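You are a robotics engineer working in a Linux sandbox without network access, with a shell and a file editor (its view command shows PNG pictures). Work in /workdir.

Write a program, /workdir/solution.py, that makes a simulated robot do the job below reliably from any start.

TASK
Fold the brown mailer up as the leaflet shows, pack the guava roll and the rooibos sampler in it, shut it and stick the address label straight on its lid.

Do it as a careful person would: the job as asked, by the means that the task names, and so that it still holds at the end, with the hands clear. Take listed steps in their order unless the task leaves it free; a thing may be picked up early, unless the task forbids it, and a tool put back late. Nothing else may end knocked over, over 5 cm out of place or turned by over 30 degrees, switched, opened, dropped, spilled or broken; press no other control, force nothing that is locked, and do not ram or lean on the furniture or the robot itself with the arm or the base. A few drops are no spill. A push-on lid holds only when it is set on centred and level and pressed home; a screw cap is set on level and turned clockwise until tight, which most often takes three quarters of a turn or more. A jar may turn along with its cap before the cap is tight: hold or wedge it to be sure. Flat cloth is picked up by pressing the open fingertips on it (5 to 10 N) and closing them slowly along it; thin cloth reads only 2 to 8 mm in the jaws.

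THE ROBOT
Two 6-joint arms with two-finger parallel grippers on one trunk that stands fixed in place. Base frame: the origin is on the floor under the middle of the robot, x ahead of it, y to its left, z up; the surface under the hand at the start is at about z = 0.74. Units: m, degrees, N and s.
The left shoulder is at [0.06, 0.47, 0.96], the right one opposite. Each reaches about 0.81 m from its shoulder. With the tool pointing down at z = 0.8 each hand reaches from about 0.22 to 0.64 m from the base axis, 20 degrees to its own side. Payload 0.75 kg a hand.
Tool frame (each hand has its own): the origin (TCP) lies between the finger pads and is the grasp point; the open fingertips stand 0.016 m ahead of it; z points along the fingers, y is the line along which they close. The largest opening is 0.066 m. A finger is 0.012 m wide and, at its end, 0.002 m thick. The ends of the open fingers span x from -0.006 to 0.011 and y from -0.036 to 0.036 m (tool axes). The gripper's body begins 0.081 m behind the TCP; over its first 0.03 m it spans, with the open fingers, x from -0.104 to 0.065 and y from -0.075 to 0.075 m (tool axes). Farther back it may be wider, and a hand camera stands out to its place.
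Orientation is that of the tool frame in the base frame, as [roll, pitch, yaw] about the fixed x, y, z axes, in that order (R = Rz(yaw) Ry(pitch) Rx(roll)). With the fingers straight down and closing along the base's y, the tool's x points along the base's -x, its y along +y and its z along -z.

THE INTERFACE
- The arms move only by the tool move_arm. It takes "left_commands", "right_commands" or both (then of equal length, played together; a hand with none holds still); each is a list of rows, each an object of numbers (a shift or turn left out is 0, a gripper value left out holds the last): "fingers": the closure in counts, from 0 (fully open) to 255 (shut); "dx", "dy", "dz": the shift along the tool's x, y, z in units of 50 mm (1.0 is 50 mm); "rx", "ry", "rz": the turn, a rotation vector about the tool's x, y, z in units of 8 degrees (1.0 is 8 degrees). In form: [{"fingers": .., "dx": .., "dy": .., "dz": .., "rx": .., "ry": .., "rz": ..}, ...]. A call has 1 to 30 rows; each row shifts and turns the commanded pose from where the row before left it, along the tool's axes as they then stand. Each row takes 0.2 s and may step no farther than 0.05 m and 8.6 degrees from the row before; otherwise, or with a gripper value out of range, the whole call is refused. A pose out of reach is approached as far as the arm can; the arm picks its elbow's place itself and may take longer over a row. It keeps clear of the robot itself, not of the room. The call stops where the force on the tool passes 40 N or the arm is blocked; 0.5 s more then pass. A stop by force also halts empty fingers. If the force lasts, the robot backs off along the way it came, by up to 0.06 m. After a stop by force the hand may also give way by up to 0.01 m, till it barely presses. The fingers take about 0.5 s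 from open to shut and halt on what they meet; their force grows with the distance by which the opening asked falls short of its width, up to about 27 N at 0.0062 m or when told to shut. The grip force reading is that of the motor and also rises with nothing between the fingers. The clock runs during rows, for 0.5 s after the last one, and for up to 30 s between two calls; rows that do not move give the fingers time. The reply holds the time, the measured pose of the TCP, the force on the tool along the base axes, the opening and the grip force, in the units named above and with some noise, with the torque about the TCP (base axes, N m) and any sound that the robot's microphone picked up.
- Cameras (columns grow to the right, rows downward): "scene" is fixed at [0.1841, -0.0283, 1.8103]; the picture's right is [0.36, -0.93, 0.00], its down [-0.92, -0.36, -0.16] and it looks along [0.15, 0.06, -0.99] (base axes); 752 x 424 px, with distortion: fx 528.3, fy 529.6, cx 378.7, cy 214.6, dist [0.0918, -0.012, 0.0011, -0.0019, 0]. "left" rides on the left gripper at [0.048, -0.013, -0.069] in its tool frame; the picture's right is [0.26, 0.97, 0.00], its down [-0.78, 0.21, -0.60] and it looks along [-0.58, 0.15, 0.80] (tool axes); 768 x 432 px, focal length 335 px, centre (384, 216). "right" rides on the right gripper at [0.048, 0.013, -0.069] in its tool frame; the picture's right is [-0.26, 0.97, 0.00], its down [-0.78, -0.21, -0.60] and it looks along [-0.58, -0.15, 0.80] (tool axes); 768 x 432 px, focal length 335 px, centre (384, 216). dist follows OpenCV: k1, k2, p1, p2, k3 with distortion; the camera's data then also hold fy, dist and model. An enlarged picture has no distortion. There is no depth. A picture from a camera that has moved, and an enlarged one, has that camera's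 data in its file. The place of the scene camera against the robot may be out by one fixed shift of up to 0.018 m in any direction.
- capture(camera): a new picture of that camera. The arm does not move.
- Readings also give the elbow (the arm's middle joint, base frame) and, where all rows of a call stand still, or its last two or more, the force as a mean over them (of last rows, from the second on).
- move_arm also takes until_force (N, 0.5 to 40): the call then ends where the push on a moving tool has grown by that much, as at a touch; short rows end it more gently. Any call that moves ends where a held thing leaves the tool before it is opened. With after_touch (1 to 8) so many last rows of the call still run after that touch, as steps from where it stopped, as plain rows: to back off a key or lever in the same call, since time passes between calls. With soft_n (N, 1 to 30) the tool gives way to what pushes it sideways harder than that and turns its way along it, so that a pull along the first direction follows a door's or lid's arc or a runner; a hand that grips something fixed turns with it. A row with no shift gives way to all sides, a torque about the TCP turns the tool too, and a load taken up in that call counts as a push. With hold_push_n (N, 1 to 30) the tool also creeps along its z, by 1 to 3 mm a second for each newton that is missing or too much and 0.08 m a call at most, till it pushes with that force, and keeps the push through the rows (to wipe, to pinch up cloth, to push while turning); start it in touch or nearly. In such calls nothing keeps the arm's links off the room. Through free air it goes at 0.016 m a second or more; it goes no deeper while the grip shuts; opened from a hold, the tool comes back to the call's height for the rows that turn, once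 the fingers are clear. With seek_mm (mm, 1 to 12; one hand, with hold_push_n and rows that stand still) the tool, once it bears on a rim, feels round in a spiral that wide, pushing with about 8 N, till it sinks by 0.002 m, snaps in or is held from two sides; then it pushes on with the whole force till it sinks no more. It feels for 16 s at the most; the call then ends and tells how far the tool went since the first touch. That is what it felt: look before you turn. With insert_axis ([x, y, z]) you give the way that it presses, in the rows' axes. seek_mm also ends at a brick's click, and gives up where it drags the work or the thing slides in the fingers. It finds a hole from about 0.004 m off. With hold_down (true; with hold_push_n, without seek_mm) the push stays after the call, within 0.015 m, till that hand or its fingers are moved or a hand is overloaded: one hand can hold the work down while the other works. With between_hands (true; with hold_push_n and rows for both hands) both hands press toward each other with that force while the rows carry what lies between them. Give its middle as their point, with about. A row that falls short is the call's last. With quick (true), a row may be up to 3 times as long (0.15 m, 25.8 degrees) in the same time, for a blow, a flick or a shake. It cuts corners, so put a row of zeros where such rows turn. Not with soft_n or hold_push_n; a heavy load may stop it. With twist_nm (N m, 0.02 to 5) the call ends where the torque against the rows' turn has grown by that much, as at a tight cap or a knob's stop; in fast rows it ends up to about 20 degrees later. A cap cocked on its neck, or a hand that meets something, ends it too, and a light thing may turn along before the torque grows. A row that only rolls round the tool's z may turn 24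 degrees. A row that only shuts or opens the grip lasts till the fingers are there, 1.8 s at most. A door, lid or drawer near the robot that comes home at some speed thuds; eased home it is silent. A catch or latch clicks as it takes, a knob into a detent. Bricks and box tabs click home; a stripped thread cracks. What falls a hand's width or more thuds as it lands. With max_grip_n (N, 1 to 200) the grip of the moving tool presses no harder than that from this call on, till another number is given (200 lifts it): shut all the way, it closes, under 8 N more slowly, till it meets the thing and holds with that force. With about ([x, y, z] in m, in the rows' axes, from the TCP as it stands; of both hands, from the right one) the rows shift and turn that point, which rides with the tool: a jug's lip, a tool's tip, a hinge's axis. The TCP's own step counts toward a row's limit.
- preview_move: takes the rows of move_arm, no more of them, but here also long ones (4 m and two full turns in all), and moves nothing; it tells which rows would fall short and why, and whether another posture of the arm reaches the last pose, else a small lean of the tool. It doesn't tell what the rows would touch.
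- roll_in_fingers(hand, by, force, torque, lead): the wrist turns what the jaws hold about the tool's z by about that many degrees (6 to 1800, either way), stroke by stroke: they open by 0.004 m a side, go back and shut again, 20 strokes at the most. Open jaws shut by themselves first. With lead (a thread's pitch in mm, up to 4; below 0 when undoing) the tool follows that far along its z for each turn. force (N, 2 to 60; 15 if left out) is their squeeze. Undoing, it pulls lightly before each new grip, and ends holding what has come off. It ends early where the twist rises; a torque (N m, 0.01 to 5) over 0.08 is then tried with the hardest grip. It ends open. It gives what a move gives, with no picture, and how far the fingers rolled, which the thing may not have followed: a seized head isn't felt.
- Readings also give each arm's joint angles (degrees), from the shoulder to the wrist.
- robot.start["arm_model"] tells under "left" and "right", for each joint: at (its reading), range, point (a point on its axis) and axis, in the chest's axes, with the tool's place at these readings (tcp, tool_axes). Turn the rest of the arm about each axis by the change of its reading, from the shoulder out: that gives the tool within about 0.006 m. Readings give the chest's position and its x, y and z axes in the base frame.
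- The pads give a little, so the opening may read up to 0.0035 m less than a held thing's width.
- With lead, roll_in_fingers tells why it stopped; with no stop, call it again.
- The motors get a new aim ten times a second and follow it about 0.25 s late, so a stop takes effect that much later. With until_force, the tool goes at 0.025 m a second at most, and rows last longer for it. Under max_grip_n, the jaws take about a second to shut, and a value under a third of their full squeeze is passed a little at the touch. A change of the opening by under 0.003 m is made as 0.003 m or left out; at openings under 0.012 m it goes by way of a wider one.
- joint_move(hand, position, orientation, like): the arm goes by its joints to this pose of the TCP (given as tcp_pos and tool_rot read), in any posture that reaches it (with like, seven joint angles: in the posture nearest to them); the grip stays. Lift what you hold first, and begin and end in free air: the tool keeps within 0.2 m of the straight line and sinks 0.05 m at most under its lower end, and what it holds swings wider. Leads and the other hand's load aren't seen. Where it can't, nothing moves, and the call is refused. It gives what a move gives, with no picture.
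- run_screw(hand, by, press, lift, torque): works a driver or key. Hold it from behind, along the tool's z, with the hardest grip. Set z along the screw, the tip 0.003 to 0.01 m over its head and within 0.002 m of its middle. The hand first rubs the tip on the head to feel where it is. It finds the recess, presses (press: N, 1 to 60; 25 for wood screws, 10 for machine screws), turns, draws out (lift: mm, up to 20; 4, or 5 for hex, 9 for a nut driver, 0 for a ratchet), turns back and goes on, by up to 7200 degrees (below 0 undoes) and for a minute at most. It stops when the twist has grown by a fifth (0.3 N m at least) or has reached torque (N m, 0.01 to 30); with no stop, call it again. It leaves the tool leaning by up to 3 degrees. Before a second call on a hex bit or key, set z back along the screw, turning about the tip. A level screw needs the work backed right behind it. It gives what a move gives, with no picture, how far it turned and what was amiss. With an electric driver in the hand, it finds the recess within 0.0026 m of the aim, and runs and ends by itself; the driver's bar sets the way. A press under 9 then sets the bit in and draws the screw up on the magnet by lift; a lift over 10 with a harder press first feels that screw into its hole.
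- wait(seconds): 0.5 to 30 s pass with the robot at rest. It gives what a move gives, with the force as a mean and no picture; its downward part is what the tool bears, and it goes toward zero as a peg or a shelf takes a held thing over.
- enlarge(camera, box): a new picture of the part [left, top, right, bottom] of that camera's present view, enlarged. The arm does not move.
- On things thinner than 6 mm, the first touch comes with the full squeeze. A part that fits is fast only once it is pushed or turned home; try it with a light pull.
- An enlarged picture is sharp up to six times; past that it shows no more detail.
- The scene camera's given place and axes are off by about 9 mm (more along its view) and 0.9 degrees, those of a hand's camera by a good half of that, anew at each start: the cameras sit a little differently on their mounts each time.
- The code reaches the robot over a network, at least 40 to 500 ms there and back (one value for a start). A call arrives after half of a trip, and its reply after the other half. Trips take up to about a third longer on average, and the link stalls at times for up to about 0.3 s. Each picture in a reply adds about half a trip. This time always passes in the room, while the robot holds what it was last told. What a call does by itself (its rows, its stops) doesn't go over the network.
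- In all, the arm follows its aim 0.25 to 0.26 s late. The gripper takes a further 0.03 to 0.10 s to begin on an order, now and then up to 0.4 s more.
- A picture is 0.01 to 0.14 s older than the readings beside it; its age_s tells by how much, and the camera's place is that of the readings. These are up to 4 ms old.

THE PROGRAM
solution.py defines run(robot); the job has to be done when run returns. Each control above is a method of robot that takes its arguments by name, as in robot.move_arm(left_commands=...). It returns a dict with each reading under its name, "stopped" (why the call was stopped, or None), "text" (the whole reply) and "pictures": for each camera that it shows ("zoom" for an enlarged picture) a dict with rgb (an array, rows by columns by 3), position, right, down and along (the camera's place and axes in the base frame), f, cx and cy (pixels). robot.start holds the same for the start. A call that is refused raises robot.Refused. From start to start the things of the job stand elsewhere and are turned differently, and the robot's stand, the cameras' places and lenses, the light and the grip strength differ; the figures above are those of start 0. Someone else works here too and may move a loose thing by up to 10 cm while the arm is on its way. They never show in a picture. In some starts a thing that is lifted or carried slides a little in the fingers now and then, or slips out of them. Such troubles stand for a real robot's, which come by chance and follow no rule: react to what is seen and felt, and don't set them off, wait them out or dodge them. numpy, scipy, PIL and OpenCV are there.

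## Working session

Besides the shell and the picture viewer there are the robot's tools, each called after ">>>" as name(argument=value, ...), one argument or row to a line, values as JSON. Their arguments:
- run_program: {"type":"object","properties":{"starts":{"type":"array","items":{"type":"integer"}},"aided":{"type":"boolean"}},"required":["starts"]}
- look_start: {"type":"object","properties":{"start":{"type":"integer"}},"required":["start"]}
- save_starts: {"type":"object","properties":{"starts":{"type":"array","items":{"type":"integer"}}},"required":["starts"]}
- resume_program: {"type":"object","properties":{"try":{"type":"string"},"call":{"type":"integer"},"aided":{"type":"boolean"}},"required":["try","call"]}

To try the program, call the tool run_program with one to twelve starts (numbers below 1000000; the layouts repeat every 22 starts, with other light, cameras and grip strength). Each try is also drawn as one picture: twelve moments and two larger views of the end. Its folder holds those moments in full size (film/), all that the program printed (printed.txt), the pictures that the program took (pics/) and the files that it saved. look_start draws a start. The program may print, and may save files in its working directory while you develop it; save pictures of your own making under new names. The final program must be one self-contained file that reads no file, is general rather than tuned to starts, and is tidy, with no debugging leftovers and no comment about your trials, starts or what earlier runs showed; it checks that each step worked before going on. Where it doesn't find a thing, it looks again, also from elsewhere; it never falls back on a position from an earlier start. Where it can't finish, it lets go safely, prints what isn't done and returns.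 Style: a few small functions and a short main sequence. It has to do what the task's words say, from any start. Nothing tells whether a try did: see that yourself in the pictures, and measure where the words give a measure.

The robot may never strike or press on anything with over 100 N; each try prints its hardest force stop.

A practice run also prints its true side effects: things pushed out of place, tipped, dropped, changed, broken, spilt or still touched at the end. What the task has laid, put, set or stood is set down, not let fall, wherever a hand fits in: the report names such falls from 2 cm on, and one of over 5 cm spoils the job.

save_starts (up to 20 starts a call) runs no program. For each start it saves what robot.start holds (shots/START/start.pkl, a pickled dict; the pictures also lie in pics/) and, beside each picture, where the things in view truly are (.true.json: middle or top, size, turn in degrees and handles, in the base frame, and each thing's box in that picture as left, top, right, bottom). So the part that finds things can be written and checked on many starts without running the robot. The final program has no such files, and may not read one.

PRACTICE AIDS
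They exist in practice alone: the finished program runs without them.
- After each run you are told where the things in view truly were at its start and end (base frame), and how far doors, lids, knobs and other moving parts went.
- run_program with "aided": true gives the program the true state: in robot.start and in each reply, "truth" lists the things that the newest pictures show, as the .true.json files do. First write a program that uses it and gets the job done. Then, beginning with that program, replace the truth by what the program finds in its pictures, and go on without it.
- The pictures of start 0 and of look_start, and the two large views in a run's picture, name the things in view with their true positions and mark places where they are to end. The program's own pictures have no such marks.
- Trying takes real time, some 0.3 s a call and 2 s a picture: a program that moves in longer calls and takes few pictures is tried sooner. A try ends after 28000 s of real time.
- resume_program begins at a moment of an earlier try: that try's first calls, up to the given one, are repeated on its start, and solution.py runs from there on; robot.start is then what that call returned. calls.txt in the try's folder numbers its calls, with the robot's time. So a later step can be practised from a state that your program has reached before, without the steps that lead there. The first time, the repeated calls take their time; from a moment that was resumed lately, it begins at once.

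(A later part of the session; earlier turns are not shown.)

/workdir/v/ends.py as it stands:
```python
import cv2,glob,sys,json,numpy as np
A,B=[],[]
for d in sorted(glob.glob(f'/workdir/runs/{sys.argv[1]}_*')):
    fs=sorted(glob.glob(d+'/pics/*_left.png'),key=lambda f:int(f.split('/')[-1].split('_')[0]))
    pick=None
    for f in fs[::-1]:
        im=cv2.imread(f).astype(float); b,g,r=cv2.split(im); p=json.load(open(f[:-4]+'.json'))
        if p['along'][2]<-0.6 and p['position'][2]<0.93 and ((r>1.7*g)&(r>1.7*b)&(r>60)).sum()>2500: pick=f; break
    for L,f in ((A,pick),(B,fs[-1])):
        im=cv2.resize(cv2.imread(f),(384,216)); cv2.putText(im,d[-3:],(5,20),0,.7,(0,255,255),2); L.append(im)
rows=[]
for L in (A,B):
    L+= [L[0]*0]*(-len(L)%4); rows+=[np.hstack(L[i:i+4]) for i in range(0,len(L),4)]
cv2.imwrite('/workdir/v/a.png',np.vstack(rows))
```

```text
truly, parts that move: brown mailer left inner wall turns from 90 (shut) to 0 (open) degrees: 0 at the start, 0 to 106.4 on the way, 93 at the end; brown mailer left wall top turns from 90 (shut) to 0 (open) degrees: 0 at the start, 0 to 89.5 on the way, 86.3 at the end; brown mailer right outer wall turns from 90 (shut) to 0 (open) degrees: -0 at the start, -0 to 90.5 on the way, 89.5 at the end; brown mailer left back ear turns from 90 (shut) to 0 (open) degrees: 0 at the start, -8.4 to 152.8 on the way, 89.5 at the end; brown mailer right wall top turns from 90 (shut) to 0 (open) degrees: 0 at the start, -0.2 to 99.1 on the way, 90.2 at the end; brown mailer right back ear turns from 90 (shut) to 0 (open) degrees: 0 at the start, -8.4 to 158 on the way, 89.5 at the end; brown mailer left outer wall turns from 90 (shut) to 0 (open) degrees: -0 at the start, -0.7 to 90.5 on the way, 89.5 at the end; brown mailer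 right inner wall turns from 90 (shut) to 0 (open) degrees: 0 at the start, 0 to 108.1 on the way, 89.1 at the end
The mailer is folded, packed, shut and labelled.

start 380: the program ran to its end; ended at 1109 s after 557 calls; force stops 0; side effects: none; picture: runs/118_start380/film.png
truly, at the start (base frame, m): brown mailer middle [0.332, 0.1, 0.741], turned -110.0 degrees; guava roll middle [0.318, 0.341, 0.748], turned -151.0 degrees; brown mailer inside top [0.336, 0.098, 0.743], turned -110.0 degrees; rooibos sampler middle [0.519, 0.345, 0.749], turned 66.0 degrees; address label middle [0.262, -0.351, 0.815], turned -118.0 degrees; brown mailer right outer wall middle [0.289, -0.015, 0.741], turned to -0.0 degrees (shut 90.0, open 0.0); brown mailer right wall top middle [0.278, -0.046, 0.741], turned to 0.0 degrees (shut 90.0, open 0.0); brown mailer right inner wall middle [0.266, -0.076, 0.741], turned to 0.0 degrees (shut 90.0, open 0.0); brown mailer right front ear middle [0.213, 0.022, 0.741], turned to -0.0 degrees (shut 90.0, open 0.0); brown mailer right back ear middle [0.371, -0.037, 0.741], turned to 0.0 degrees (shut 90.0, open 0.0); white plug middle [0.306, 0.497, 0.746], turned -179.0 degrees; brown mailer left inner wall middle [0.398, 0.276, 0.741], turned to 0.0 degrees (shut 90.0, open 0.0); brown mailer front wall middle [0.252, 0.13, 0.741], turned to 0.0 degrees (shut 90.0, open 0.0); brown mailer back wall middle [0.413, 0.07, 0.741], turned to -0.0 degrees (shut 90.0, open 0.0); brown mailer right lid wing middle [0.456, -0.057, 0.741], turned to 0.0 degrees (shut 90.0, open 0.0); brown mailer left wall top middle [0.387, 0.246, 0.741], turned to 0.0 degrees (shut 90.0, open 0.0)
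truly, at the end (base frame, m): brown mailer middle [0.395, 0.019, 0.741], turned -88.0 degrees; address label middle [0.393, 0.02, 0.801], turned -88.0 degrees; brown mailer left wall top middle [0.392, 0.109, 0.801], turned to 84.3 degrees (shut 90.0, open 0.0); brown mailer right wall top middle [0.398, -0.071, 0.801], turned to 89.3 degrees (shut 90.0, open 0.0); label feeder middle [0.3, -0.37, 0.777], turned -118.0 degrees; brown mailer left outer wall middle [0.392, 0.112, 0.771], turned to 89.6 degrees (shut 90.0, open 0.0); brown mailer right outer wall middle [0.398, -0.075, 0.771], turned to 89.5 degrees (shut 90.0, open 0.0); brown mailer left front ear middle [0.36, 0.108, 0.77], turned to 89.5 degrees (shut 90.0, open 0.0); brown mailer left inner wall middle [0.392, 0.105, 0.772], turned to 95.0 degrees (shut 90.0, open 0.0); brown mailer right front ear middle [0.366, -0.072, 0.77], turned to 89.5 degrees (shut 90.0, open 0.0); brown mailer right inner wall middle [0.397, -0.068, 0.772], turned to 90.0 degrees (shut 90.0, open 0.0); brown mailer left lid wing middle [0.392, 0.096, 0.778], turned to 103.2 degrees (shut 90.0, open 0.0); brown mailer right lid wing middle [0.397, -0.058, 0.778], turned to 103.2 degrees (shut 90.0, open 0.0); brown mailer lid middle [0.395, 0.019, 0.799], turned to 90.1 degrees (shut 90.0, open 0.0); white plug middle [0.306, 0.497, 0.746], turned -179.0 degrees; brown mailer tuck flap middle [0.341, 0.017, 0.772], turned to 89.5 degrees (shut 90.0, open 0.0)
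truly, parts that move: brown mailer right outer wall turns from 90 (shut) to 0 (open) degrees: -0 at the start, -0 to 90.5 on the way, 89.5 at the end; brown mailer right wall top turns from 90 (shut) to 0 (open) degrees: 0 at the start, -0.3 to 99 on the way, 89.3 at the end; brown mailer right inner wall turns from 90 (shut) to 0 (open) degrees: 0 at the start, 0 to 109 on the way, 90 at the end; brown mailer right front ear turns from 90 (shut) to 0 (open) degrees: -0 at the start, -7.5 to 161.3 on the way, 89.5 at the end; brown mailer right back ear turns from 90 (shut) to 0 (open) degrees: 0 at the start, -8.6 to 156.1 on the way, 89.5 at the end; brown mailer left inner wall turns from 90 (shut) to 0 (open) degrees: 0 at the start, -1.6 to 109.9 on the way, 95 at the end; brown mailer front wall turns from 90 (shut) to 0 (open) degrees: 0 at the start, 0 to 139.9 on the way, 89.4 at the end; brown mailer back wall turns from 90 (shut) to 0 (open) degrees: -0 at the start, -0 to 92.2 on the way, 91 at the end
The mailer is folded, packed, shut and labelled.

start 386: the program ran to its end; ended at 1155 s after 604 calls; force stops 0; side effects: none; picture: runs/118_start386/film.png
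truly, at the start (base frame, m): brown mailer middle [0.319, -0.14, 0.741], turned -121.0 degrees; guava roll middle [0.534, 0.146, 0.748], turned -96.0 degrees; brown mailer inside top [0.323, -0.142, 0.743], turned -121.0 degrees; rooibos sampler middle [0.353, 0.22, 0.749], turned -41.0 degrees; address label middle [0.295, -0.448, 0.815], turned -99.0 degrees; brown mailer left front ear middle [0.305, 0.001, 0.741], turned to -0.0 degrees (shut 90.0, open 0.0); brown mailer left inner wall middle [0.415, 0.022, 0.741], turned to 0.0 degrees (shut 90.0, open 0.0); brown mailer left wall top middle [0.398, -0.006, 0.741], turned to 0.0 degrees (shut 90.0, open 0.0); brown mailer left outer wall middle [0.382, -0.035, 0.741], turned to -0.0 degrees (shut 90.0, open 0.0); brown mailer right lid wing middle [0.414, -0.317, 0.741], turned to 0.0 degrees (shut 90.0, open 0.0); brown mailer left back ear middle [0.45, -0.085, 0.741], turned to 0.0 degrees (shut 90.0, open 0.0); brown mailer right back ear middle [0.334, -0.282, 0.741], turned to 0.0 degrees (shut 90.0, open 0.0); label feeder middle [0.336, -0.454, 0.777], turned -99.0 degrees; brown mailer front wall middle [0.245, -0.097, 0.741], turned to 0.0 degrees (shut 90.0, open 0.0); brown mailer lid middle [0.466, -0.227, 0.741], turned to -0.0 degrees (shut 90.0, open 0.0); brown mailer back wall middle [0.393, -0.184, 0.741], turned to -0.0 degrees (shut 90.0, open 0.0)
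truly, at the end (base frame, m): brown mailer middle [0.418, 0.02, 0.741], turned -91.0 degrees; address label middle [0.418, 0.016, 0.8], turned -91.0 degrees; brown mailer right wall top middle [0.417, -0.07, 0.8], turned to 91.3 degrees (shut 90.0, open 0.0); brown mailer left wall top middle [0.419, 0.11, 0.801], turned to 85.5 degrees (shut 90.0, open 0.0); brown mailer right outer wall middle [0.416, -0.074, 0.771], turned to 89.5 degrees (shut 90.0, open 0.0); brown mailer left outer wall middle [0.419, 0.114, 0.771], turned to 89.5 degrees (shut 90.0, open 0.0); brown mailer left front ear middle [0.387, 0.111, 0.77], turned to 89.5 degrees (shut 90.0, open 0.0); brown mailer right front ear middle [0.385, -0.07, 0.77], turned to 89.5 degrees (shut 90.0, open 0.0); brown mailer right inner wall middle [0.417, -0.066, 0.771], turned to 88.0 degrees (shut 90.0, open 0.0); brown mailer left inner wall middle [0.419, 0.106, 0.772], turned to 93.7 degrees (shut 90.0, open 0.0); brown mailer right lid wing middle [0.417, -0.057, 0.777], turned to 103.2 degrees (shut 90.0, open 0.0); brown mailer left lid wing middle [0.42, 0.097, 0.777], turned to 103.2 degrees (shut 90.0, open 0.0); white plug middle [0.383, 0.426, 0.746], turned 169.0 degrees; blue plug middle [0.32, 0.467, 0.746], turned 169.0 degrees; label feeder middle [0.336, -0.454, 0.777], turned -99.0 degrees; brown mailer lid middle [0.418, 0.02, 0.798], turned to 91.5 degrees (shut 90.0, open 0.0)
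truly, parts that move: brown mailer left front ear turns from 90 (shut) to 0 (open) degrees: -0 at the start, -10.9 to 153.1 on the way, 89.5 at the end; brown mailer left inner wall turns from 90 (shut) to 0 (open) degrees: 0 at the start, 0 to 110.6 on the way, 93.7 at the end; brown mailer left wall top turns from 90 (shut) to 0 (open) degrees: 0 at the start, 0 to 88.6 on the way, 85.5 at the end; brown mailer left outer wall turns from 90 (shut) to 0 (open) degrees: -0 at the start, -0.2 to 90.8 on the way, 89.5 at the end; brown mailer right lid wing turns from 90 (shut) to 0 (open) degrees: 0 at the start, -1.7 to 172 on the way, 103.2 at the end; brown mailer left back ear turns from 90 (shut) to 0 (open) degrees: 0 at the start, -6.8 to 156.6 on the way, 89.5 at the end; brown mailer right back ear turns from 90 (shut) to 0 (open) degrees: 0 at the start, -6.8 to 153.8 on the way, 89.5 at the end; brown mailer front wall turns from 90 (shut) to 0 (open) degrees: 0 at the start, 0 to 141.6 on the way, 89.5 at the end
The mailer is folded, packed, shut and labelled.

start 379: the program ran to its end; ended at 1101 s after 593 calls; force stops 0; side effects: none; picture: runs/118_start379/film.png
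truly, at the start (base frame, m): brown mailer middle [0.284, -0.131, 0.741], turned -119.0 degrees; guava roll middle [0.528, 0.207, 0.748], turned 27.0 degrees; brown mailer inside top [0.287, -0.133, 0.743], turned -119.0 degrees; rooibos sampler middle [0.323, 0.231, 0.749], turned -140.0 degrees; address label middle [0.296, -0.539, 0.815], turned -101.0 degrees; brown mailer right lid wing middle [0.385, -0.304, 0.741], turned to 0.0 degrees (shut 90.0, open 0.0); brown mailer left front ear middle [0.265, 0.01, 0.741], turned to -0.0 degrees (shut 90.0, open 0.0); brown mailer right back ear middle [0.303, -0.273, 0.741], turned to 0.0 degrees (shut 90.0, open 0.0); brown mailer left wall top middle [0.359, 0.005, 0.741], turned to 0.0 degrees (shut 90.0, open 0.0); brown mailer left inner wall middle [0.374, 0.034, 0.741], turned to 0.0 degrees (shut 90.0, open 0.0); brown mailer left outer wall middle [0.343, -0.023, 0.741], turned to -0.0 degrees (shut 90.0, open 0.0); label feeder middle [0.338, -0.547, 0.777], turned -101.0 degrees; brown mailer lid middle [0.434, -0.213, 0.741], turned to -0.0 degrees (shut 90.0, open 0.0); brown mailer tuck flap middle [0.504, -0.252, 0.741], turned to -0.0 degrees (shut 90.0, open 0.0); brown mailer front wall middle [0.209, -0.09, 0.741], turned to 0.0 degrees (shut 90.0, open 0.0); brown mailer back wall middle [0.36, -0.173, 0.741], turned to -0.0 degrees (shut 90.0, open 0.0)
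truly, at the end (base frame, m): brown mailer middle [0.413, 0.02, 0.741], turned -91.0 degrees; address label middle [0.413, 0.016, 0.8], turned -90.0 degrees; white plug middle [0.381, 0.356, 0.746], turned 170.0 degrees; brown mailer left wall top middle [0.414, 0.11, 0.801], turned to 89.1 degrees (shut 90.0, open 0.0); brown mailer right wall top middle [0.412, -0.07, 0.8], turned to 91.1 degrees (shut 90.0, open 0.0); brown mailer left outer wall middle [0.414, 0.114, 0.771], turned to 89.5 degrees (shut 90.0, open 0.0); brown mailer left inner wall middle [0.414, 0.106, 0.772], turned to 90.2 degrees (shut 90.0, open 0.0); brown mailer right outer wall middle [0.411, -0.074, 0.771], turned to 89.5 degrees (shut 90.0, open 0.0); blue plug middle [0.317, 0.396, 0.746], turned 170.0 degrees; brown mailer left lid wing middle [0.415, 0.097, 0.777], turned to 103.2 degrees (shut 90.0, open 0.0); brown mailer right front ear middle [0.38, -0.07, 0.77], turned to 89.5 degrees (shut 90.0, open 0.0); brown mailer right inner wall middle [0.412, -0.066, 0.771], turned to 88.2 degrees (shut 90.0, open 0.0); brown mailer right lid wing middle [0.412, -0.057, 0.777], turned to 103.2 degrees (shut 90.0, open 0.0); brown mailer lid middle [0.413, 0.02, 0.798], turned to 91.5 degrees (shut 90.0, open 0.0); brown mailer front wall middle [0.356, 0.021, 0.771], turned to 89.5 degrees (shut 90.0, open 0.0); brown mailer tuck flap middle [0.359, 0.021, 0.77], turned to 88.1 degrees (shut 90.0, open 0.0)
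truly, parts that move: brown mailer right lid wing turns from 90 (shut) to 0 (open) degrees: 0 at the start, -2.9 to 172 on the way, 103.2 at the end; brown mailer left front ear turns from 90 (shut) to 0 (open) degrees: -0 at the start, -19.8 to 154.2 on the way, 89.5 at the end; brown mailer right back ear turns from 90 (shut) to 0 (open) degrees: 0 at the start, -12.5 to 158.2 on the way, 89.5 at the end; brown mailer left wall top turns from 90 (shut) to 0 (open) degrees: 0 at the start, 0 to 98.1 on the way, 89.1 at the end; brown mailer left inner wall turns from 90 (shut) to 0 (open) degrees: 0 at the start, -1.6 to 100.9 on the way, 90.2 at the end; brown mailer left outer wall turns from 90 (shut) to 0 (open) degrees: -0 at the start, -0 to 90.5 on the way, 89.5 at the end; brown mailer lid turns from 90 (shut) to 0 (open) degrees: -0 at the start, -0.8 to 91.5 on the way, 91.5 at the end; brown mailer tuck flap turns from 90 (shut) to 0 (open) degrees: -0 at the start, -0 to 139.6 on the way, 88.1 at the end
The mailer is folded, packed, shut and labelled.

start 391: the program ran to its end; ended at 1139 s after 580 calls; force stops 0; side effects: none; picture: runs/118_start391/film.png
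truly, at the start (base frame, m): brown mailer middle [0.325, -0.055, 0.741], turned -121.0 degrees; guava roll middle [0.546, 0.155, 0.748], turned 113.0 degrees; brown mailer inside top [0.329, -0.057, 0.743], turned -121.0 degrees; rooibos sampler middle [0.43, 0.278, 0.749], turned -130.0 degrees; address label middle [0.299, -0.433, 0.815], turned -87.0 degrees; brown mailer right back ear middle [0.339, -0.197, 0.741], turned to 0.0 degrees (shut 90.0, open 0.0); brown mailer back wall middle [0.399, -0.099, 0.741], turned to -0.0 degrees (shut 90.0, open 0.0); brown mailer right lid wing middle [0.42, -0.232, 0.741], turned to 0.0 degrees (shut 90.0, open 0.0); brown mailer lid middle [0.472, -0.142, 0.741], turned to -0.0 degrees (shut 90.0, open 0.0); brown mailer right outer wall middle [0.262, -0.161, 0.741], turned to -0.0 degrees (shut 90.0, open 0.0); brown mailer right wall top middle [0.246, -0.189, 0.741], turned to 0.0 degrees (shut 90.0, open 0.0); brown mailer tuck flap middle [0.541, -0.183, 0.741], turned to -0.0 degrees (shut 90.0, open 0.0); brown mailer right inner wall middle [0.229, -0.217, 0.741], turned to 0.0 degrees (shut 90.0, open 0.0); brown mailer left lid wing middle [0.526, -0.053, 0.741], turned to 0.0 degrees (shut 90.0, open 0.0); brown mailer left back ear middle [0.457, 0.001, 0.741], turned to 0.0 degrees (shut 90.0, open 0.0); brown mailer right front ear middle [0.194, -0.11, 0.741], turned to -0.0 degrees (shut 90.0, open 0.0)
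truly, at the end (base frame, m): brown mailer middle [0.421, 0.017, 0.741], turned -92.0 degrees; address label middle [0.421, 0.017, 0.8], turned -92.0 degrees; brown mailer left wall top middle [0.424, 0.107, 0.801], turned to 80.3 degrees (shut 90.0, open 0.0); white plug middle [0.398, 0.379, 0.746], turned 169.0 degrees; brown mailer right wall top middle [0.419, -0.073, 0.801], turned to 90.5 degrees (shut 90.0, open 0.0); brown mailer left outer wall middle [0.424, 0.111, 0.771], turned to 89.6 degrees (shut 90.0, open 0.0); brown mailer left front ear middle [0.392, 0.108, 0.77], turned to 89.5 degrees (shut 90.0, open 0.0); brown mailer right outer wall middle [0.419, -0.076, 0.771], turned to 89.5 degrees (shut 90.0, open 0.0); brown mailer left inner wall middle [0.424, 0.103, 0.773], turned to 98.9 degrees (shut 90.0, open 0.0); brown mailer right front ear middle [0.387, -0.072, 0.77], turned to 89.5 degrees (shut 90.0, open 0.0); brown mailer right inner wall middle [0.419, -0.069, 0.771], turned to 88.8 degrees (shut 90.0, open 0.0); brown mailer left lid wing middle [0.424, 0.094, 0.777], turned to 103.2 degrees (shut 90.0, open 0.0); brown mailer right lid wing middle [0.42, -0.06, 0.777], turned to 103.2 degrees (shut 90.0, open 0.0); blue plug middle [0.335, 0.421, 0.746], turned 169.0 degrees; label feeder middle [0.341, -0.431, 0.777], turned -87.0 degrees; brown mailer lid middle [0.422, 0.017, 0.798], turned to 91.4 degrees (shut 90.0, open 0.0)
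truly, parts that move: brown mailer right back ear turns from 90 (shut) to 0 (open) degrees: 0 at the start, -7 to 154.6 on the way, 89.5 at the end; brown mailer back wall turns from 90 (shut) to 0 (open) degrees: -0 at the start, -0 to 91.3 on the way, 90.9 at the end; brown mailer right lid wing turns from 90 (shut) to 0 (open) degrees: 0 at the start, -1.5 to 172 on the way, 103.2 at the end; brown mailer lid turns from 90 (shut) to 0 (open) degrees: -0 at the start, -1.6 to 91.5 on the way, 91.4 at the end; brown mailer right outer wall turns from 90 (shut) to 0 (open) degrees: -0 at the start, -0.1 to 90.5 on the way, 89.5 at the end; brown mailer right wall top turns from 90 (shut) to 0 (open) degrees: 0 at the start, -0.2 to 99.4 on the way, 90.5 at the end; brown mailer tuck flap turns from 90 (shut) to 0 (open) degrees: -0 at the start, -0 to 139.5 on the way, 88.1 at the end; brown mailer right inner wall turns from 90 (shut) to 0 (open) degrees: 0 at the start, 0 to 100.6 on the way, 88.8 at the end
The mailer is folded, packed, shut and labelled.

start 395: the program ran to its end; ended at 1011 s after 559 calls; force stops 0; side effects: none; picture: runs/118_start395/film.png
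truly, at the start (base frame, m): brown mailer middle [0.325, -0.013, 0.741], turned -91.0 degrees; guava roll middle [0.374, 0.287, 0.748], turned 177.0 degrees; brown mailer inside top [0.329, -0.013, 0.743], turned -91.0 degrees; rooibos sampler middle [0.407, 0.42, 0.749], turned 110.0 degrees; address label middle [0.282, -0.319, 0.815], turned -119.0 degrees; brown mailer right outer wall middle [0.322, -0.136, 0.741], turned to -0.0 degrees (shut 90.0, open 0.0); brown mailer right wall top middle [0.322, -0.169, 0.741], turned to 0.0 degrees (shut 90.0, open 0.0); brown mailer right back ear middle [0.407, -0.13, 0.741], turned to 0.0 degrees (shut 90.0, open 0.0); brown mailer right inner wall middle [0.321, -0.201, 0.741], turned to 0.0 degrees (shut 90.0, open 0.0); brown mailer right front ear middle [0.238, -0.126, 0.741], turned to -0.0 degrees (shut 90.0, open 0.0); brown mailer back wall middle [0.411, -0.015, 0.741], turned to -0.0 degrees (shut 90.0, open 0.0); brown mailer front wall middle [0.239, -0.011, 0.741], turned to 0.0 degrees (shut 90.0, open 0.0); brown mailer left inner wall middle [0.329, 0.175, 0.741], turned to 0.0 degrees (shut 90.0, open 0.0); brown mailer right lid wing middle [0.494, -0.12, 0.741], turned to 0.0 degrees (shut 90.0, open 0.0); brown mailer left wall top middle [0.329, 0.143, 0.741], turned to 0.0 degrees (shut 90.0, open 0.0); brown mailer left back ear middle [0.412, 0.1, 0.741], turned to 0.0 degrees (shut 90.0, open 0.0)
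truly, at the end (base frame, m): brown mailer middle [0.414, 0.017, 0.741], turned -91.0 degrees; address label middle [0.414, 0.017, 0.801], turned -91.0 degrees; label feeder middle [0.319, -0.34, 0.777], turned -119.0 degrees; brown mailer left wall top middle [0.416, 0.107, 0.801], turned to 82.3 degrees (shut 90.0, open 0.0); brown mailer right wall top middle [0.413, -0.073, 0.8], turned to 90.9 degrees (shut 90.0, open 0.0); brown mailer left outer wall middle [0.416, 0.111, 0.771], turned to 89.6 degrees (shut 90.0, open 0.0); brown mailer right outer wall middle [0.413, -0.076, 0.771], turned to 89.5 degrees (shut 90.0, open 0.0); brown mailer right front ear middle [0.381, -0.072, 0.77], turned to 89.5 degrees (shut 90.0, open 0.0); brown mailer left inner wall middle [0.416, 0.103, 0.772], turned to 97.0 degrees (shut 90.0, open 0.0); brown mailer right inner wall middle [0.413, -0.069, 0.771], turned to 88.4 degrees (shut 90.0, open 0.0); brown mailer left lid wing middle [0.416, 0.094, 0.778], turned to 103.2 degrees (shut 90.0, open 0.0); brown mailer right lid wing middle [0.413, -0.06, 0.778], turned to 103.2 degrees (shut 90.0, open 0.0); brown mailer lid middle [0.415, 0.017, 0.8], turned to 90.0 degrees (shut 90.0, open 0.0); brown mailer tuck flap middle [0.361, 0.018, 0.773], turned to 89.6 degrees (shut 90.0, open 0.0); brown mailer front wall middle [0.358, 0.018, 0.771], turned to 89.4 degrees (shut 90.0, open 0.0); brown mailer back wall middle [0.47, 0.016, 0.771], turned to 91.0 degrees (shut 90.0, open 0.0)
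truly, parts that move: brown mailer right outer wall turns from 90 (shut) to 0 (open) degrees: -0 at the start, -0 to 90.5 on the way, 89.5 at the end; brown mailer right wall top turns from 90 (shut) to 0 (open) degrees: 0 at the start, -0.3 to 99.2 on the way, 90.9 at the end; brown mailer right back ear turns from 90 (shut) to 0 (open) degrees: 0 at the start, -7.8 to 157.1 on the way, 89.5 at the end; brown mailer right inner wall turns from 90 (shut) to 0 (open) degrees: 0 at the start, 0 to 99.4 on the way, 88.4 at the end; brown mailer right front ear turns from 90 (shut) to 0 (open) degrees: -0 at the start, -10.6 to 156.6 on the way, 89.5 at the end; brown mailer back wall turns from 90 (shut) to 0 (open) degrees: -0 at the start, -0 to 91.9 on the way, 91 at the end; brown mailer front wall turns from 90 (shut) to 0 (open) degrees: 0 at the start, 0 to 141.5 on the way, 89.4 at the end; brown mailer left inner wall turns from 90 (shut) to 0 (open) degrees: 0 at the start, 0 to 111 on the way, 97 at the end
The mailer is folded, packed, shut and labelled.

start 398: the program ran to its end; ended at 1050 s after 585 calls; force stops 0; side effects: none; picture: runs/118_start398/film.png
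truly, at the start (base frame, m): brown mailer middle [0.355, -0.009, 0.741], turned -117.0 degrees; guava roll middle [0.417, 0.327, 0.748], turned 60.0 degrees; brown mailer inside top [0.359, -0.011, 0.743], turned -117.0 degrees; rooibos sampler middle [0.297, 0.241, 0.749], turned -104.0 degrees; address label middle [0.305, -0.417, 0.815], turned -74.0 degrees; brown mailer right back ear middle [0.378, -0.15, 0.741], turned to 0.0 degrees (shut 90.0, open 0.0); brown mailer right lid wing middle [0.46, -0.18, 0.741], turned to 0.0 degrees (shut 90.0, open 0.0); brown mailer left front ear middle [0.333, 0.132, 0.741], turned to -0.0 degrees (shut 90.0, open 0.0); brown mailer left inner wall middle [0.442, 0.158, 0.741], turned to 0.0 degrees (shut 90.0, open 0.0); brown mailer right outer wall middle [0.299, -0.119, 0.741], turned to -0.0 degrees (shut 90.0, open 0.0); brown mailer left wall top middle [0.427, 0.129, 0.741], turned to 0.0 degrees (shut 90.0, open 0.0); brown mailer right wall top middle [0.284, -0.148, 0.741], turned to 0.0 degrees (shut 90.0, open 0.0); brown mailer left outer wall middle [0.412, 0.1, 0.741], turned to -0.0 degrees (shut 90.0, open 0.0); brown mailer right inner wall middle [0.269, -0.176, 0.741], turned to 0.0 degrees (shut 90.0, open 0.0); brown mailer back wall middle [0.432, -0.049, 0.741], turned to -0.0 degrees (shut 90.0, open 0.0); brown mailer lid middle [0.507, -0.088, 0.741], turned to -0.0 degrees (shut 90.0, open 0.0)
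truly, at the end (base frame, m): brown mailer middle [0.408, 0.019, 0.741], turned -92.0 degrees; address label middle [0.408, 0.021, 0.801], turned -92.0 degrees; brown mailer right wall top middle [0.405, -0.071, 0.801], turned to 88.8 degrees (shut 90.0, open 0.0); brown mailer left wall top middle [0.41, 0.109, 0.801], turned to 87.0 degrees (shut 90.0, open 0.0); brown mailer left outer wall middle [0.411, 0.113, 0.771], turned to 89.5 degrees (shut 90.0, open 0.0); brown mailer right outer wall middle [0.405, -0.074, 0.771], turned to 89.5 degrees (shut 90.0, open 0.0); brown mailer right front ear middle [0.373, -0.07, 0.77], turned to 89.5 degrees (shut 90.0, open 0.0); brown mailer left inner wall middle [0.41, 0.106, 0.772], turned to 92.3 degrees (shut 90.0, open 0.0); label feeder middle [0.345, -0.405, 0.777], turned -74.0 degrees; brown mailer right inner wall middle [0.405, -0.067, 0.772], turned to 90.5 degrees (shut 90.0, open 0.0); brown mailer left lid wing middle [0.41, 0.096, 0.778], turned to 103.2 degrees (shut 90.0, open 0.0); brown mailer right lid wing middle [0.405, -0.058, 0.778], turned to 103.2 degrees (shut 90.0, open 0.0); white plug middle [0.274, 0.466, 0.746], turned -179.0 degrees; brown mailer lid middle [0.408, 0.019, 0.799], turned to 90.2 degrees (shut 90.0, open 0.0); brown mailer tuck flap middle [0.354, 0.021, 0.772], turned to 89.4 degrees (shut 90.0, open 0.0); brown mailer front wall middle [0.351, 0.021, 0.771], turned to 89.4 degrees (shut 90.0, open 0.0)
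truly, parts that move: brown mailer right back ear turns from 90 (shut) to 0 (open) degrees: 0 at the start, -10.2 to 154.6 on the way, 89.5 at the end; brown mailer right lid wing turns from 90 (shut) to 0 (open) degrees: 0 at the start, -1.2 to 172 on the way, 103.2 at the end; brown mailer left front ear turns from 90 (shut) to 0 (open) degrees: -0 at the start, -14.3 to 151 on the way, 89.5 at the end; brown mailer left inner wall turns from 90 (shut) to 0 (open) degrees: 0 at the start, 0 to 110.2 on the way, 92.3 at the end; brown mailer right outer wall turns from 90 (shut) to 0 (open) degrees: -0 at the start, -0 to 90.5 on the way, 89.5 at the end; brown mailer left wall top turns from 90 (shut) to 0 (open) degrees: 0 at the start, 0 to 90.9 on the way, 87 at the end; brown mailer right wall top turns from 90 (shut) to 0 (open) degrees: 0 at the start, -0.3 to 99.1 on the way, 88.8 at the end; brown mailer left outer wall turns from 90 (shut) to 0 (open) degrees: -0 at the start, -0 to 90.4 on the way, 89.5 at the end
The mailer is folded, packed, shut and labelled.

start 381: the program ran to its end; ended at 1029 s after 545 calls; force stops 0; side effects: none; picture: runs/118_start381/film.png
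truly, at the start (base frame, m): brown mailer middle [0.314, -0.019, 0.741], turned -122.0 degrees; guava roll middle [0.468, 0.294, 0.748], turned -145.0 degrees; brown mailer inside top [0.318, -0.021, 0.743], turned -122.0 degrees; rooibos sampler middle [0.279, 0.283, 0.749], turned -88.0 degrees; address label middle [0.3, -0.358, 0.815], turned -107.0 degrees; brown mailer right back ear middle [0.325, -0.161, 0.741], turned to 0.0 degrees (shut 90.0, open 0.0); brown mailer right outer wall middle [0.249, -0.123, 0.741], turned to -0.0 degrees (shut 90.0, open 0.0); brown mailer back wall middle [0.387, -0.064, 0.741], turned to -0.0 degrees (shut 90.0, open 0.0); brown mailer right wall top middle [0.232, -0.151, 0.741], turned to 0.0 degrees (shut 90.0, open 0.0); brown mailer right lid wing middle [0.405, -0.198, 0.741], turned to 0.0 degrees (shut 90.0, open 0.0); brown mailer right inner wall middle [0.215, -0.178, 0.741], turned to 0.0 degrees (shut 90.0, open 0.0); brown mailer lid middle [0.459, -0.109, 0.741], turned to -0.0 degrees (shut 90.0, open 0.0); brown mailer right front ear middle [0.182, -0.071, 0.741], turned to -0.0 degrees (shut 90.0, open 0.0); brown mailer left inner wall middle [0.414, 0.141, 0.741], turned to 0.0 degrees (shut 90.0, open 0.0); brown mailer left front ear middle [0.303, 0.123, 0.741], turned to -0.0 degrees (shut 90.0, open 0.0); brown mailer left wall top middle [0.397, 0.113, 0.741], turned to 0.0 degrees (shut 90.0, open 0.0)
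truly, at the end (base frame, m): brown mailer middle [0.404, 0.017, 0.741], turned -90.0 degrees; address label middle [0.403, 0.02, 0.8], turned -90.0 degrees; brown mailer right wall top middle [0.403, -0.073, 0.801], turned to 89.4 degrees (shut 90.0, open 0.0); brown mailer left wall top middle [0.404, 0.108, 0.801], turned to 88.5 degrees (shut 90.0, open 0.0); label feeder middle [0.34, -0.371, 0.777], turned -107.0 degrees; brown mailer right outer wall middle [0.403, -0.076, 0.771], turned to 89.5 degrees (shut 90.0, open 0.0); brown mailer left outer wall middle [0.404, 0.111, 0.771], turned to 89.5 degrees (shut 90.0, open 0.0); brown mailer left front ear middle [0.373, 0.108, 0.77], turned to 89.5 degrees (shut 90.0, open 0.0); brown mailer right inner wall middle [0.403, -0.069, 0.772], turned to 89.9 degrees (shut 90.0, open 0.0); brown mailer left inner wall middle [0.404, 0.104, 0.772], turned to 90.8 degrees (shut 90.0, open 0.0); brown mailer right lid wing middle [0.404, -0.06, 0.777], turned to 103.2 degrees (shut 90.0, open 0.0); brown mailer left lid wing middle [0.405, 0.094, 0.777], turned to 103.2 degrees (shut 90.0, open 0.0); brown mailer lid middle [0.404, 0.017, 0.798], turned to 91.5 degrees (shut 90.0, open 0.0); brown mailer front wall middle [0.347, 0.018, 0.771], turned to 89.5 degrees (shut 90.0, open 0.0); brown mailer tuck flap middle [0.35, 0.018, 0.77], turned to 88.1 degrees (shut 90.0, open 0.0); white plug middle [0.295, 0.498, 0.746], turned -178.0 degrees
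truly, parts that move: brown mailer right back ear turns from 90 (shut) to 0 (open) degrees: 0 at the start, -13 to 156.1 on the way, 89.5 at the end; brown mailer right outer wall turns from 90 (shut) to 0 (open) degrees: -0 at the start, -0 to 90.5 on the way, 89.5 at the end; brown mailer back wall turns from 90 (shut) to 0 (open) degrees: -0 at the start, -0 to 91.7 on the way, 90.9 at the end; brown mailer right wall top turns from 90 (shut) to 0 (open) degrees: 0 at the start, -0.2 to 99.1 on the way, 89.4 at the end; brown mailer right lid wing turns from 90 (shut) to 0 (open) degrees: 0 at the start, -2.9 to 172 on the way, 103.2 at the end; brown mailer right inner wall turns from 90 (shut) to 0 (open) degrees: 0 at the start, 0 to 107.9 on the way, 89.9 at the end; brown mailer lid turns from 90 (shut) to 0 (open) degrees: -0 at the start, -1.1 to 91.5 on the way, 91.5 at the end; brown mailer right front ear turns from 90 (shut) to 0 (open) degrees: -0 at the start, -10.5 to 163.1 on the way, 89.5 at the end
The mailer is folded, packed, shut and labelled.

start 377: the program ran to its end; ended at 1017 s after 569 calls; force stops 0; side effects: none; picture: runs/118_start377/film.png
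truly, at the start (base frame, m): brown mailer middle [0.323, 0.003, 0.741], turned -118.0 degrees; guava roll middle [0.346, 0.362, 0.748], turned 141.0 degrees; brown mailer inside top [0.326, 0.001, 0.743], turned -118.0 degrees; rooibos sampler middle [0.474, 0.282, 0.749], turned 98.0 degrees; address label middle [0.339, -0.384, 0.815], turned -103.0 degrees; brown mailer right outer wall middle [0.265, -0.105, 0.741], turned to -0.0 degrees (shut 90.0, open 0.0); brown mailer right wall top middle [0.249, -0.134, 0.741], turned to 0.0 degrees (shut 90.0, open 0.0); brown mailer left inner wall middle [0.412, 0.169, 0.741], turned to 0.0 degrees (shut 90.0, open 0.0); brown mailer right back ear middle [0.343, -0.138, 0.741], turned to 0.0 degrees (shut 90.0, open 0.0); brown mailer right inner wall middle [0.234, -0.163, 0.741], turned to 0.0 degrees (shut 90.0, open 0.0); brown mailer right front ear middle [0.194, -0.058, 0.741], turned to -0.0 degrees (shut 90.0, open 0.0); brown mailer left wall top middle [0.397, 0.14, 0.741], turned to 0.0 degrees (shut 90.0, open 0.0); brown mailer back wall middle [0.399, -0.038, 0.741], turned to -0.0 degrees (shut 90.0, open 0.0); brown mailer front wall middle [0.247, 0.043, 0.741], turned to 0.0 degrees (shut 90.0, open 0.0); white plug middle [0.309, 0.482, 0.746], turned 178.0 degrees; brown mailer left outer wall middle [0.381, 0.111, 0.741], turned to -0.0 degrees (shut 90.0, open 0.0)
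truly, at the end (base frame, m): brown mailer middle [0.41, 0.018, 0.741], turned -93.0 degrees; address label middle [0.412, 0.019, 0.801], turned -93.0 degrees; brown mailer right wall top middle [0.406, -0.072, 0.801], turned to 88.5 degrees (shut 90.0, open 0.0); brown mailer left wall top middle [0.415, 0.108, 0.801], turned to 89.8 degrees (shut 90.0, open 0.0); label feeder middle [0.38, -0.393, 0.777], turned -103.0 degrees; brown mailer right outer wall middle [0.406, -0.075, 0.771], turned to 89.5 degrees (shut 90.0, open 0.0); brown mailer left outer wall middle [0.415, 0.111, 0.771], turned to 89.5 degrees (shut 90.0, open 0.0); brown mailer right inner wall middle [0.406, -0.068, 0.772], turned to 90.8 degrees (shut 90.0, open 0.0); brown mailer left front ear middle [0.383, 0.11, 0.77], turned to 89.5 degrees (shut 90.0, open 0.0); brown mailer right lid wing middle [0.407, -0.059, 0.778], turned to 103.2 degrees (shut 90.0, open 0.0); brown mailer left inner wall middle [0.415, 0.104, 0.772], turned to 89.5 degrees (shut 90.0, open 0.0); brown mailer left lid wing middle [0.415, 0.095, 0.778], turned to 103.2 degrees (shut 90.0, open 0.0); white plug middle [0.309, 0.482, 0.746], turned 178.0 degrees; brown mailer lid middle [0.411, 0.018, 0.799], turned to 90.6 degrees (shut 90.0, open 0.0); brown mailer tuck flap middle [0.357, 0.021, 0.771], turned to 88.9 degrees (shut 90.0, open 0.0); brown mailer front wall middle [0.354, 0.021, 0.771], turned to 89.4 degrees (shut 90.0, open 0.0)
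truly, parts that move: brown mailer right outer wall turns from 90 (shut) to 0 (open) degrees: -0 at the start, -0 to 90.5 on the way, 89.5 at the end; brown mailer right wall top turns from 90 (shut) to 0 (open) degrees: 0 at the start, -0.2 to 99.1 on the way, 88.5 at the end; brown mailer left inner wall turns from 90 (shut) to 0 (open) degrees: 0 at the start, 0 to 111.2 on the way, 89.5 at the end; brown mailer right back ear turns from 90 (shut) to 0 (open) degrees: 0 at the start, -10.3 to 158.7 on the way, 89.5 at the end; brown mailer right inner wall turns from 90 (shut) to 0 (open) degrees: 0 at the start, 0 to 109.3 on the way, 90.8 at the end; brown mailer right front ear turns from 90 (shut) to 0 (open) degrees: -0 at the start, -9.3 to 159 on the way, 89.5 at the end; brown mailer left wall top turns from 90 (shut) to 0 (open) degrees: 0 at the start, 0 to 92.7 on the way, 89.8 at the end; brown mailer back wall turns from 90 (shut) to 0 (open) degrees: -0 at the start, -0 to 91.3 on the way, 91 at the end
The mailer is folded, packed, shut and labelled.

start 378: the program ran to its end; ended at 1181 s after 591 calls; force stops 0; side effects: none; picture: runs/118_start378/film.png
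truly, at the start (base frame, m): brown mailer middle [0.293, 0.03, 0.741], turned -86.0 degrees; guava roll middle [0.242, 0.323, 0.748], turned -116.0 degrees; brown mailer inside top [0.297, 0.03, 0.743], turned -86.0 degrees; rooibos sampler middle [0.407, 0.366, 0.749], turned 124.0 degrees; address label middle [0.467, -0.257, 0.815], turned -99.0 degrees; brown mailer right outer wall middle [0.303, -0.093, 0.741], turned to -0.0 degrees (shut 90.0, open 0.0); brown mailer right front ear middle [0.218, -0.091, 0.741], turned to -0.0 degrees (shut 90.0, open 0.0); brown mailer right wall top middle [0.305, -0.126, 0.741], turned to 0.0 degrees (shut 90.0, open 0.0); brown mailer front wall middle [0.208, 0.023, 0.741], turned to -0.0 degrees (shut 90.0, open 0.0); brown mailer right back ear middle [0.386, -0.078, 0.741], turned to 0.0 degrees (shut 90.0, open 0.0); brown mailer right inner wall middle [0.308, -0.158, 0.741], turned to 0.0 degrees (shut 90.0, open 0.0); brown mailer back wall middle [0.379, 0.036, 0.741], turned to -0.0 degrees (shut 90.0, open 0.0); brown mailer right lid wing middle [0.472, -0.061, 0.741], turned to 0.0 degrees (shut 90.0, open 0.0); brown mailer left inner wall middle [0.279, 0.217, 0.741], turned to 0.0 degrees (shut 90.0, open 0.0); brown mailer left outer wall middle [0.284, 0.152, 0.741], turned to -0.0 degrees (shut 90.0, open 0.0); brown mailer lid middle [0.463, 0.043, 0.741], turned to -0.0 degrees (shut 90.0, open 0.0)
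truly, at the end (base frame, m): brown mailer middle [0.419, 0.067, 0.741], turned -92.0 degrees; address label middle [0.419, 0.068, 0.8], turned -92.0 degrees; label feeder middle [0.508, -0.264, 0.777], turned -99.0 degrees; brown mailer left wall top middle [0.421, 0.157, 0.801], turned to 86.1 degrees (shut 90.0, open 0.0); brown mailer right wall top middle [0.416, -0.023, 0.801], turned to 89.8 degrees (shut 90.0, open 0.0); brown mailer left outer wall middle [0.421, 0.161, 0.771], turned to 89.5 degrees (shut 90.0, open 0.0); brown mailer left front ear middle [0.389, 0.158, 0.77], turned to 89.5 degrees (shut 90.0, open 0.0); brown mailer right outer wall middle [0.416, -0.026, 0.771], turned to 89.5 degrees (shut 90.0, open 0.0); brown mailer left inner wall middle [0.421, 0.154, 0.772], turned to 93.1 degrees (shut 90.0, open 0.0); brown mailer right front ear middle [0.384, -0.022, 0.77], turned to 89.5 degrees (shut 90.0, open 0.0); brown mailer right inner wall middle [0.416, -0.019, 0.772], turned to 89.5 degrees (shut 90.0, open 0.0); brown mailer left lid wing middle [0.421, 0.144, 0.777], turned to 103.2 degrees (shut 90.0, open 0.0); brown mailer right lid wing middle [0.417, -0.01, 0.777], turned to 103.2 degrees (shut 90.0, open 0.0); brown mailer lid middle [0.419, 0.067, 0.798], turned to 91.5 degrees (shut 90.0, open 0.0); brown mailer front wall middle [0.362, 0.069, 0.771], turned to 89.5 degrees (shut 90.0, open 0.0); brown mailer tuck flap middle [0.365, 0.069, 0.77], turned to 88.1 degrees (shut 90.0, open 0.0)
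truly, parts that move: brown mailer right outer wall turns from 90 (shut) to 0 (open) degrees: -0 at the start, -0 to 90.4 on the way, 89.5 at the end; brown mailer right front ear turns from 90 (shut) to 0 (open) degrees: -0 at the start, -12.7 to 160.9 on the way, 89.5 at the end; brown mailer right wall top turns from 90 (shut) to 0 (open) degrees: 0 at the start, -0.2 to 99.1 on the way, 89.8 at the end; brown mailer front wall turns from 90 (shut) to 0 (open) degrees: -0 at the start, -0 to 142.4 on the way, 89.5 at the end; brown mailer right back ear turns from 90 (shut) to 0 (open) degrees: 0 at the start, -7.7 to 154.2 on the way, 89.5 at the end; brown mailer right inner wall turns from 90 (shut) to 0 (open) degrees: 0 at the start, 0 to 106.8 on the way, 89.5 at the end; brown mailer back wall turns from 90 (shut) to 0 (open) degrees: -0 at the start, -0 to 91.3 on the way, 90.9 at the end; brown mailer right lid wing turns from 90 (shut) to 0 (open) degrees: 0 at the start, -0.4 to 172 on the way, 103.2 at the end
The mailer is folded, packed, shut and labelled.
```

```bash
cd /workdir && python v/ends.py 118
```

```text
(no output)
```

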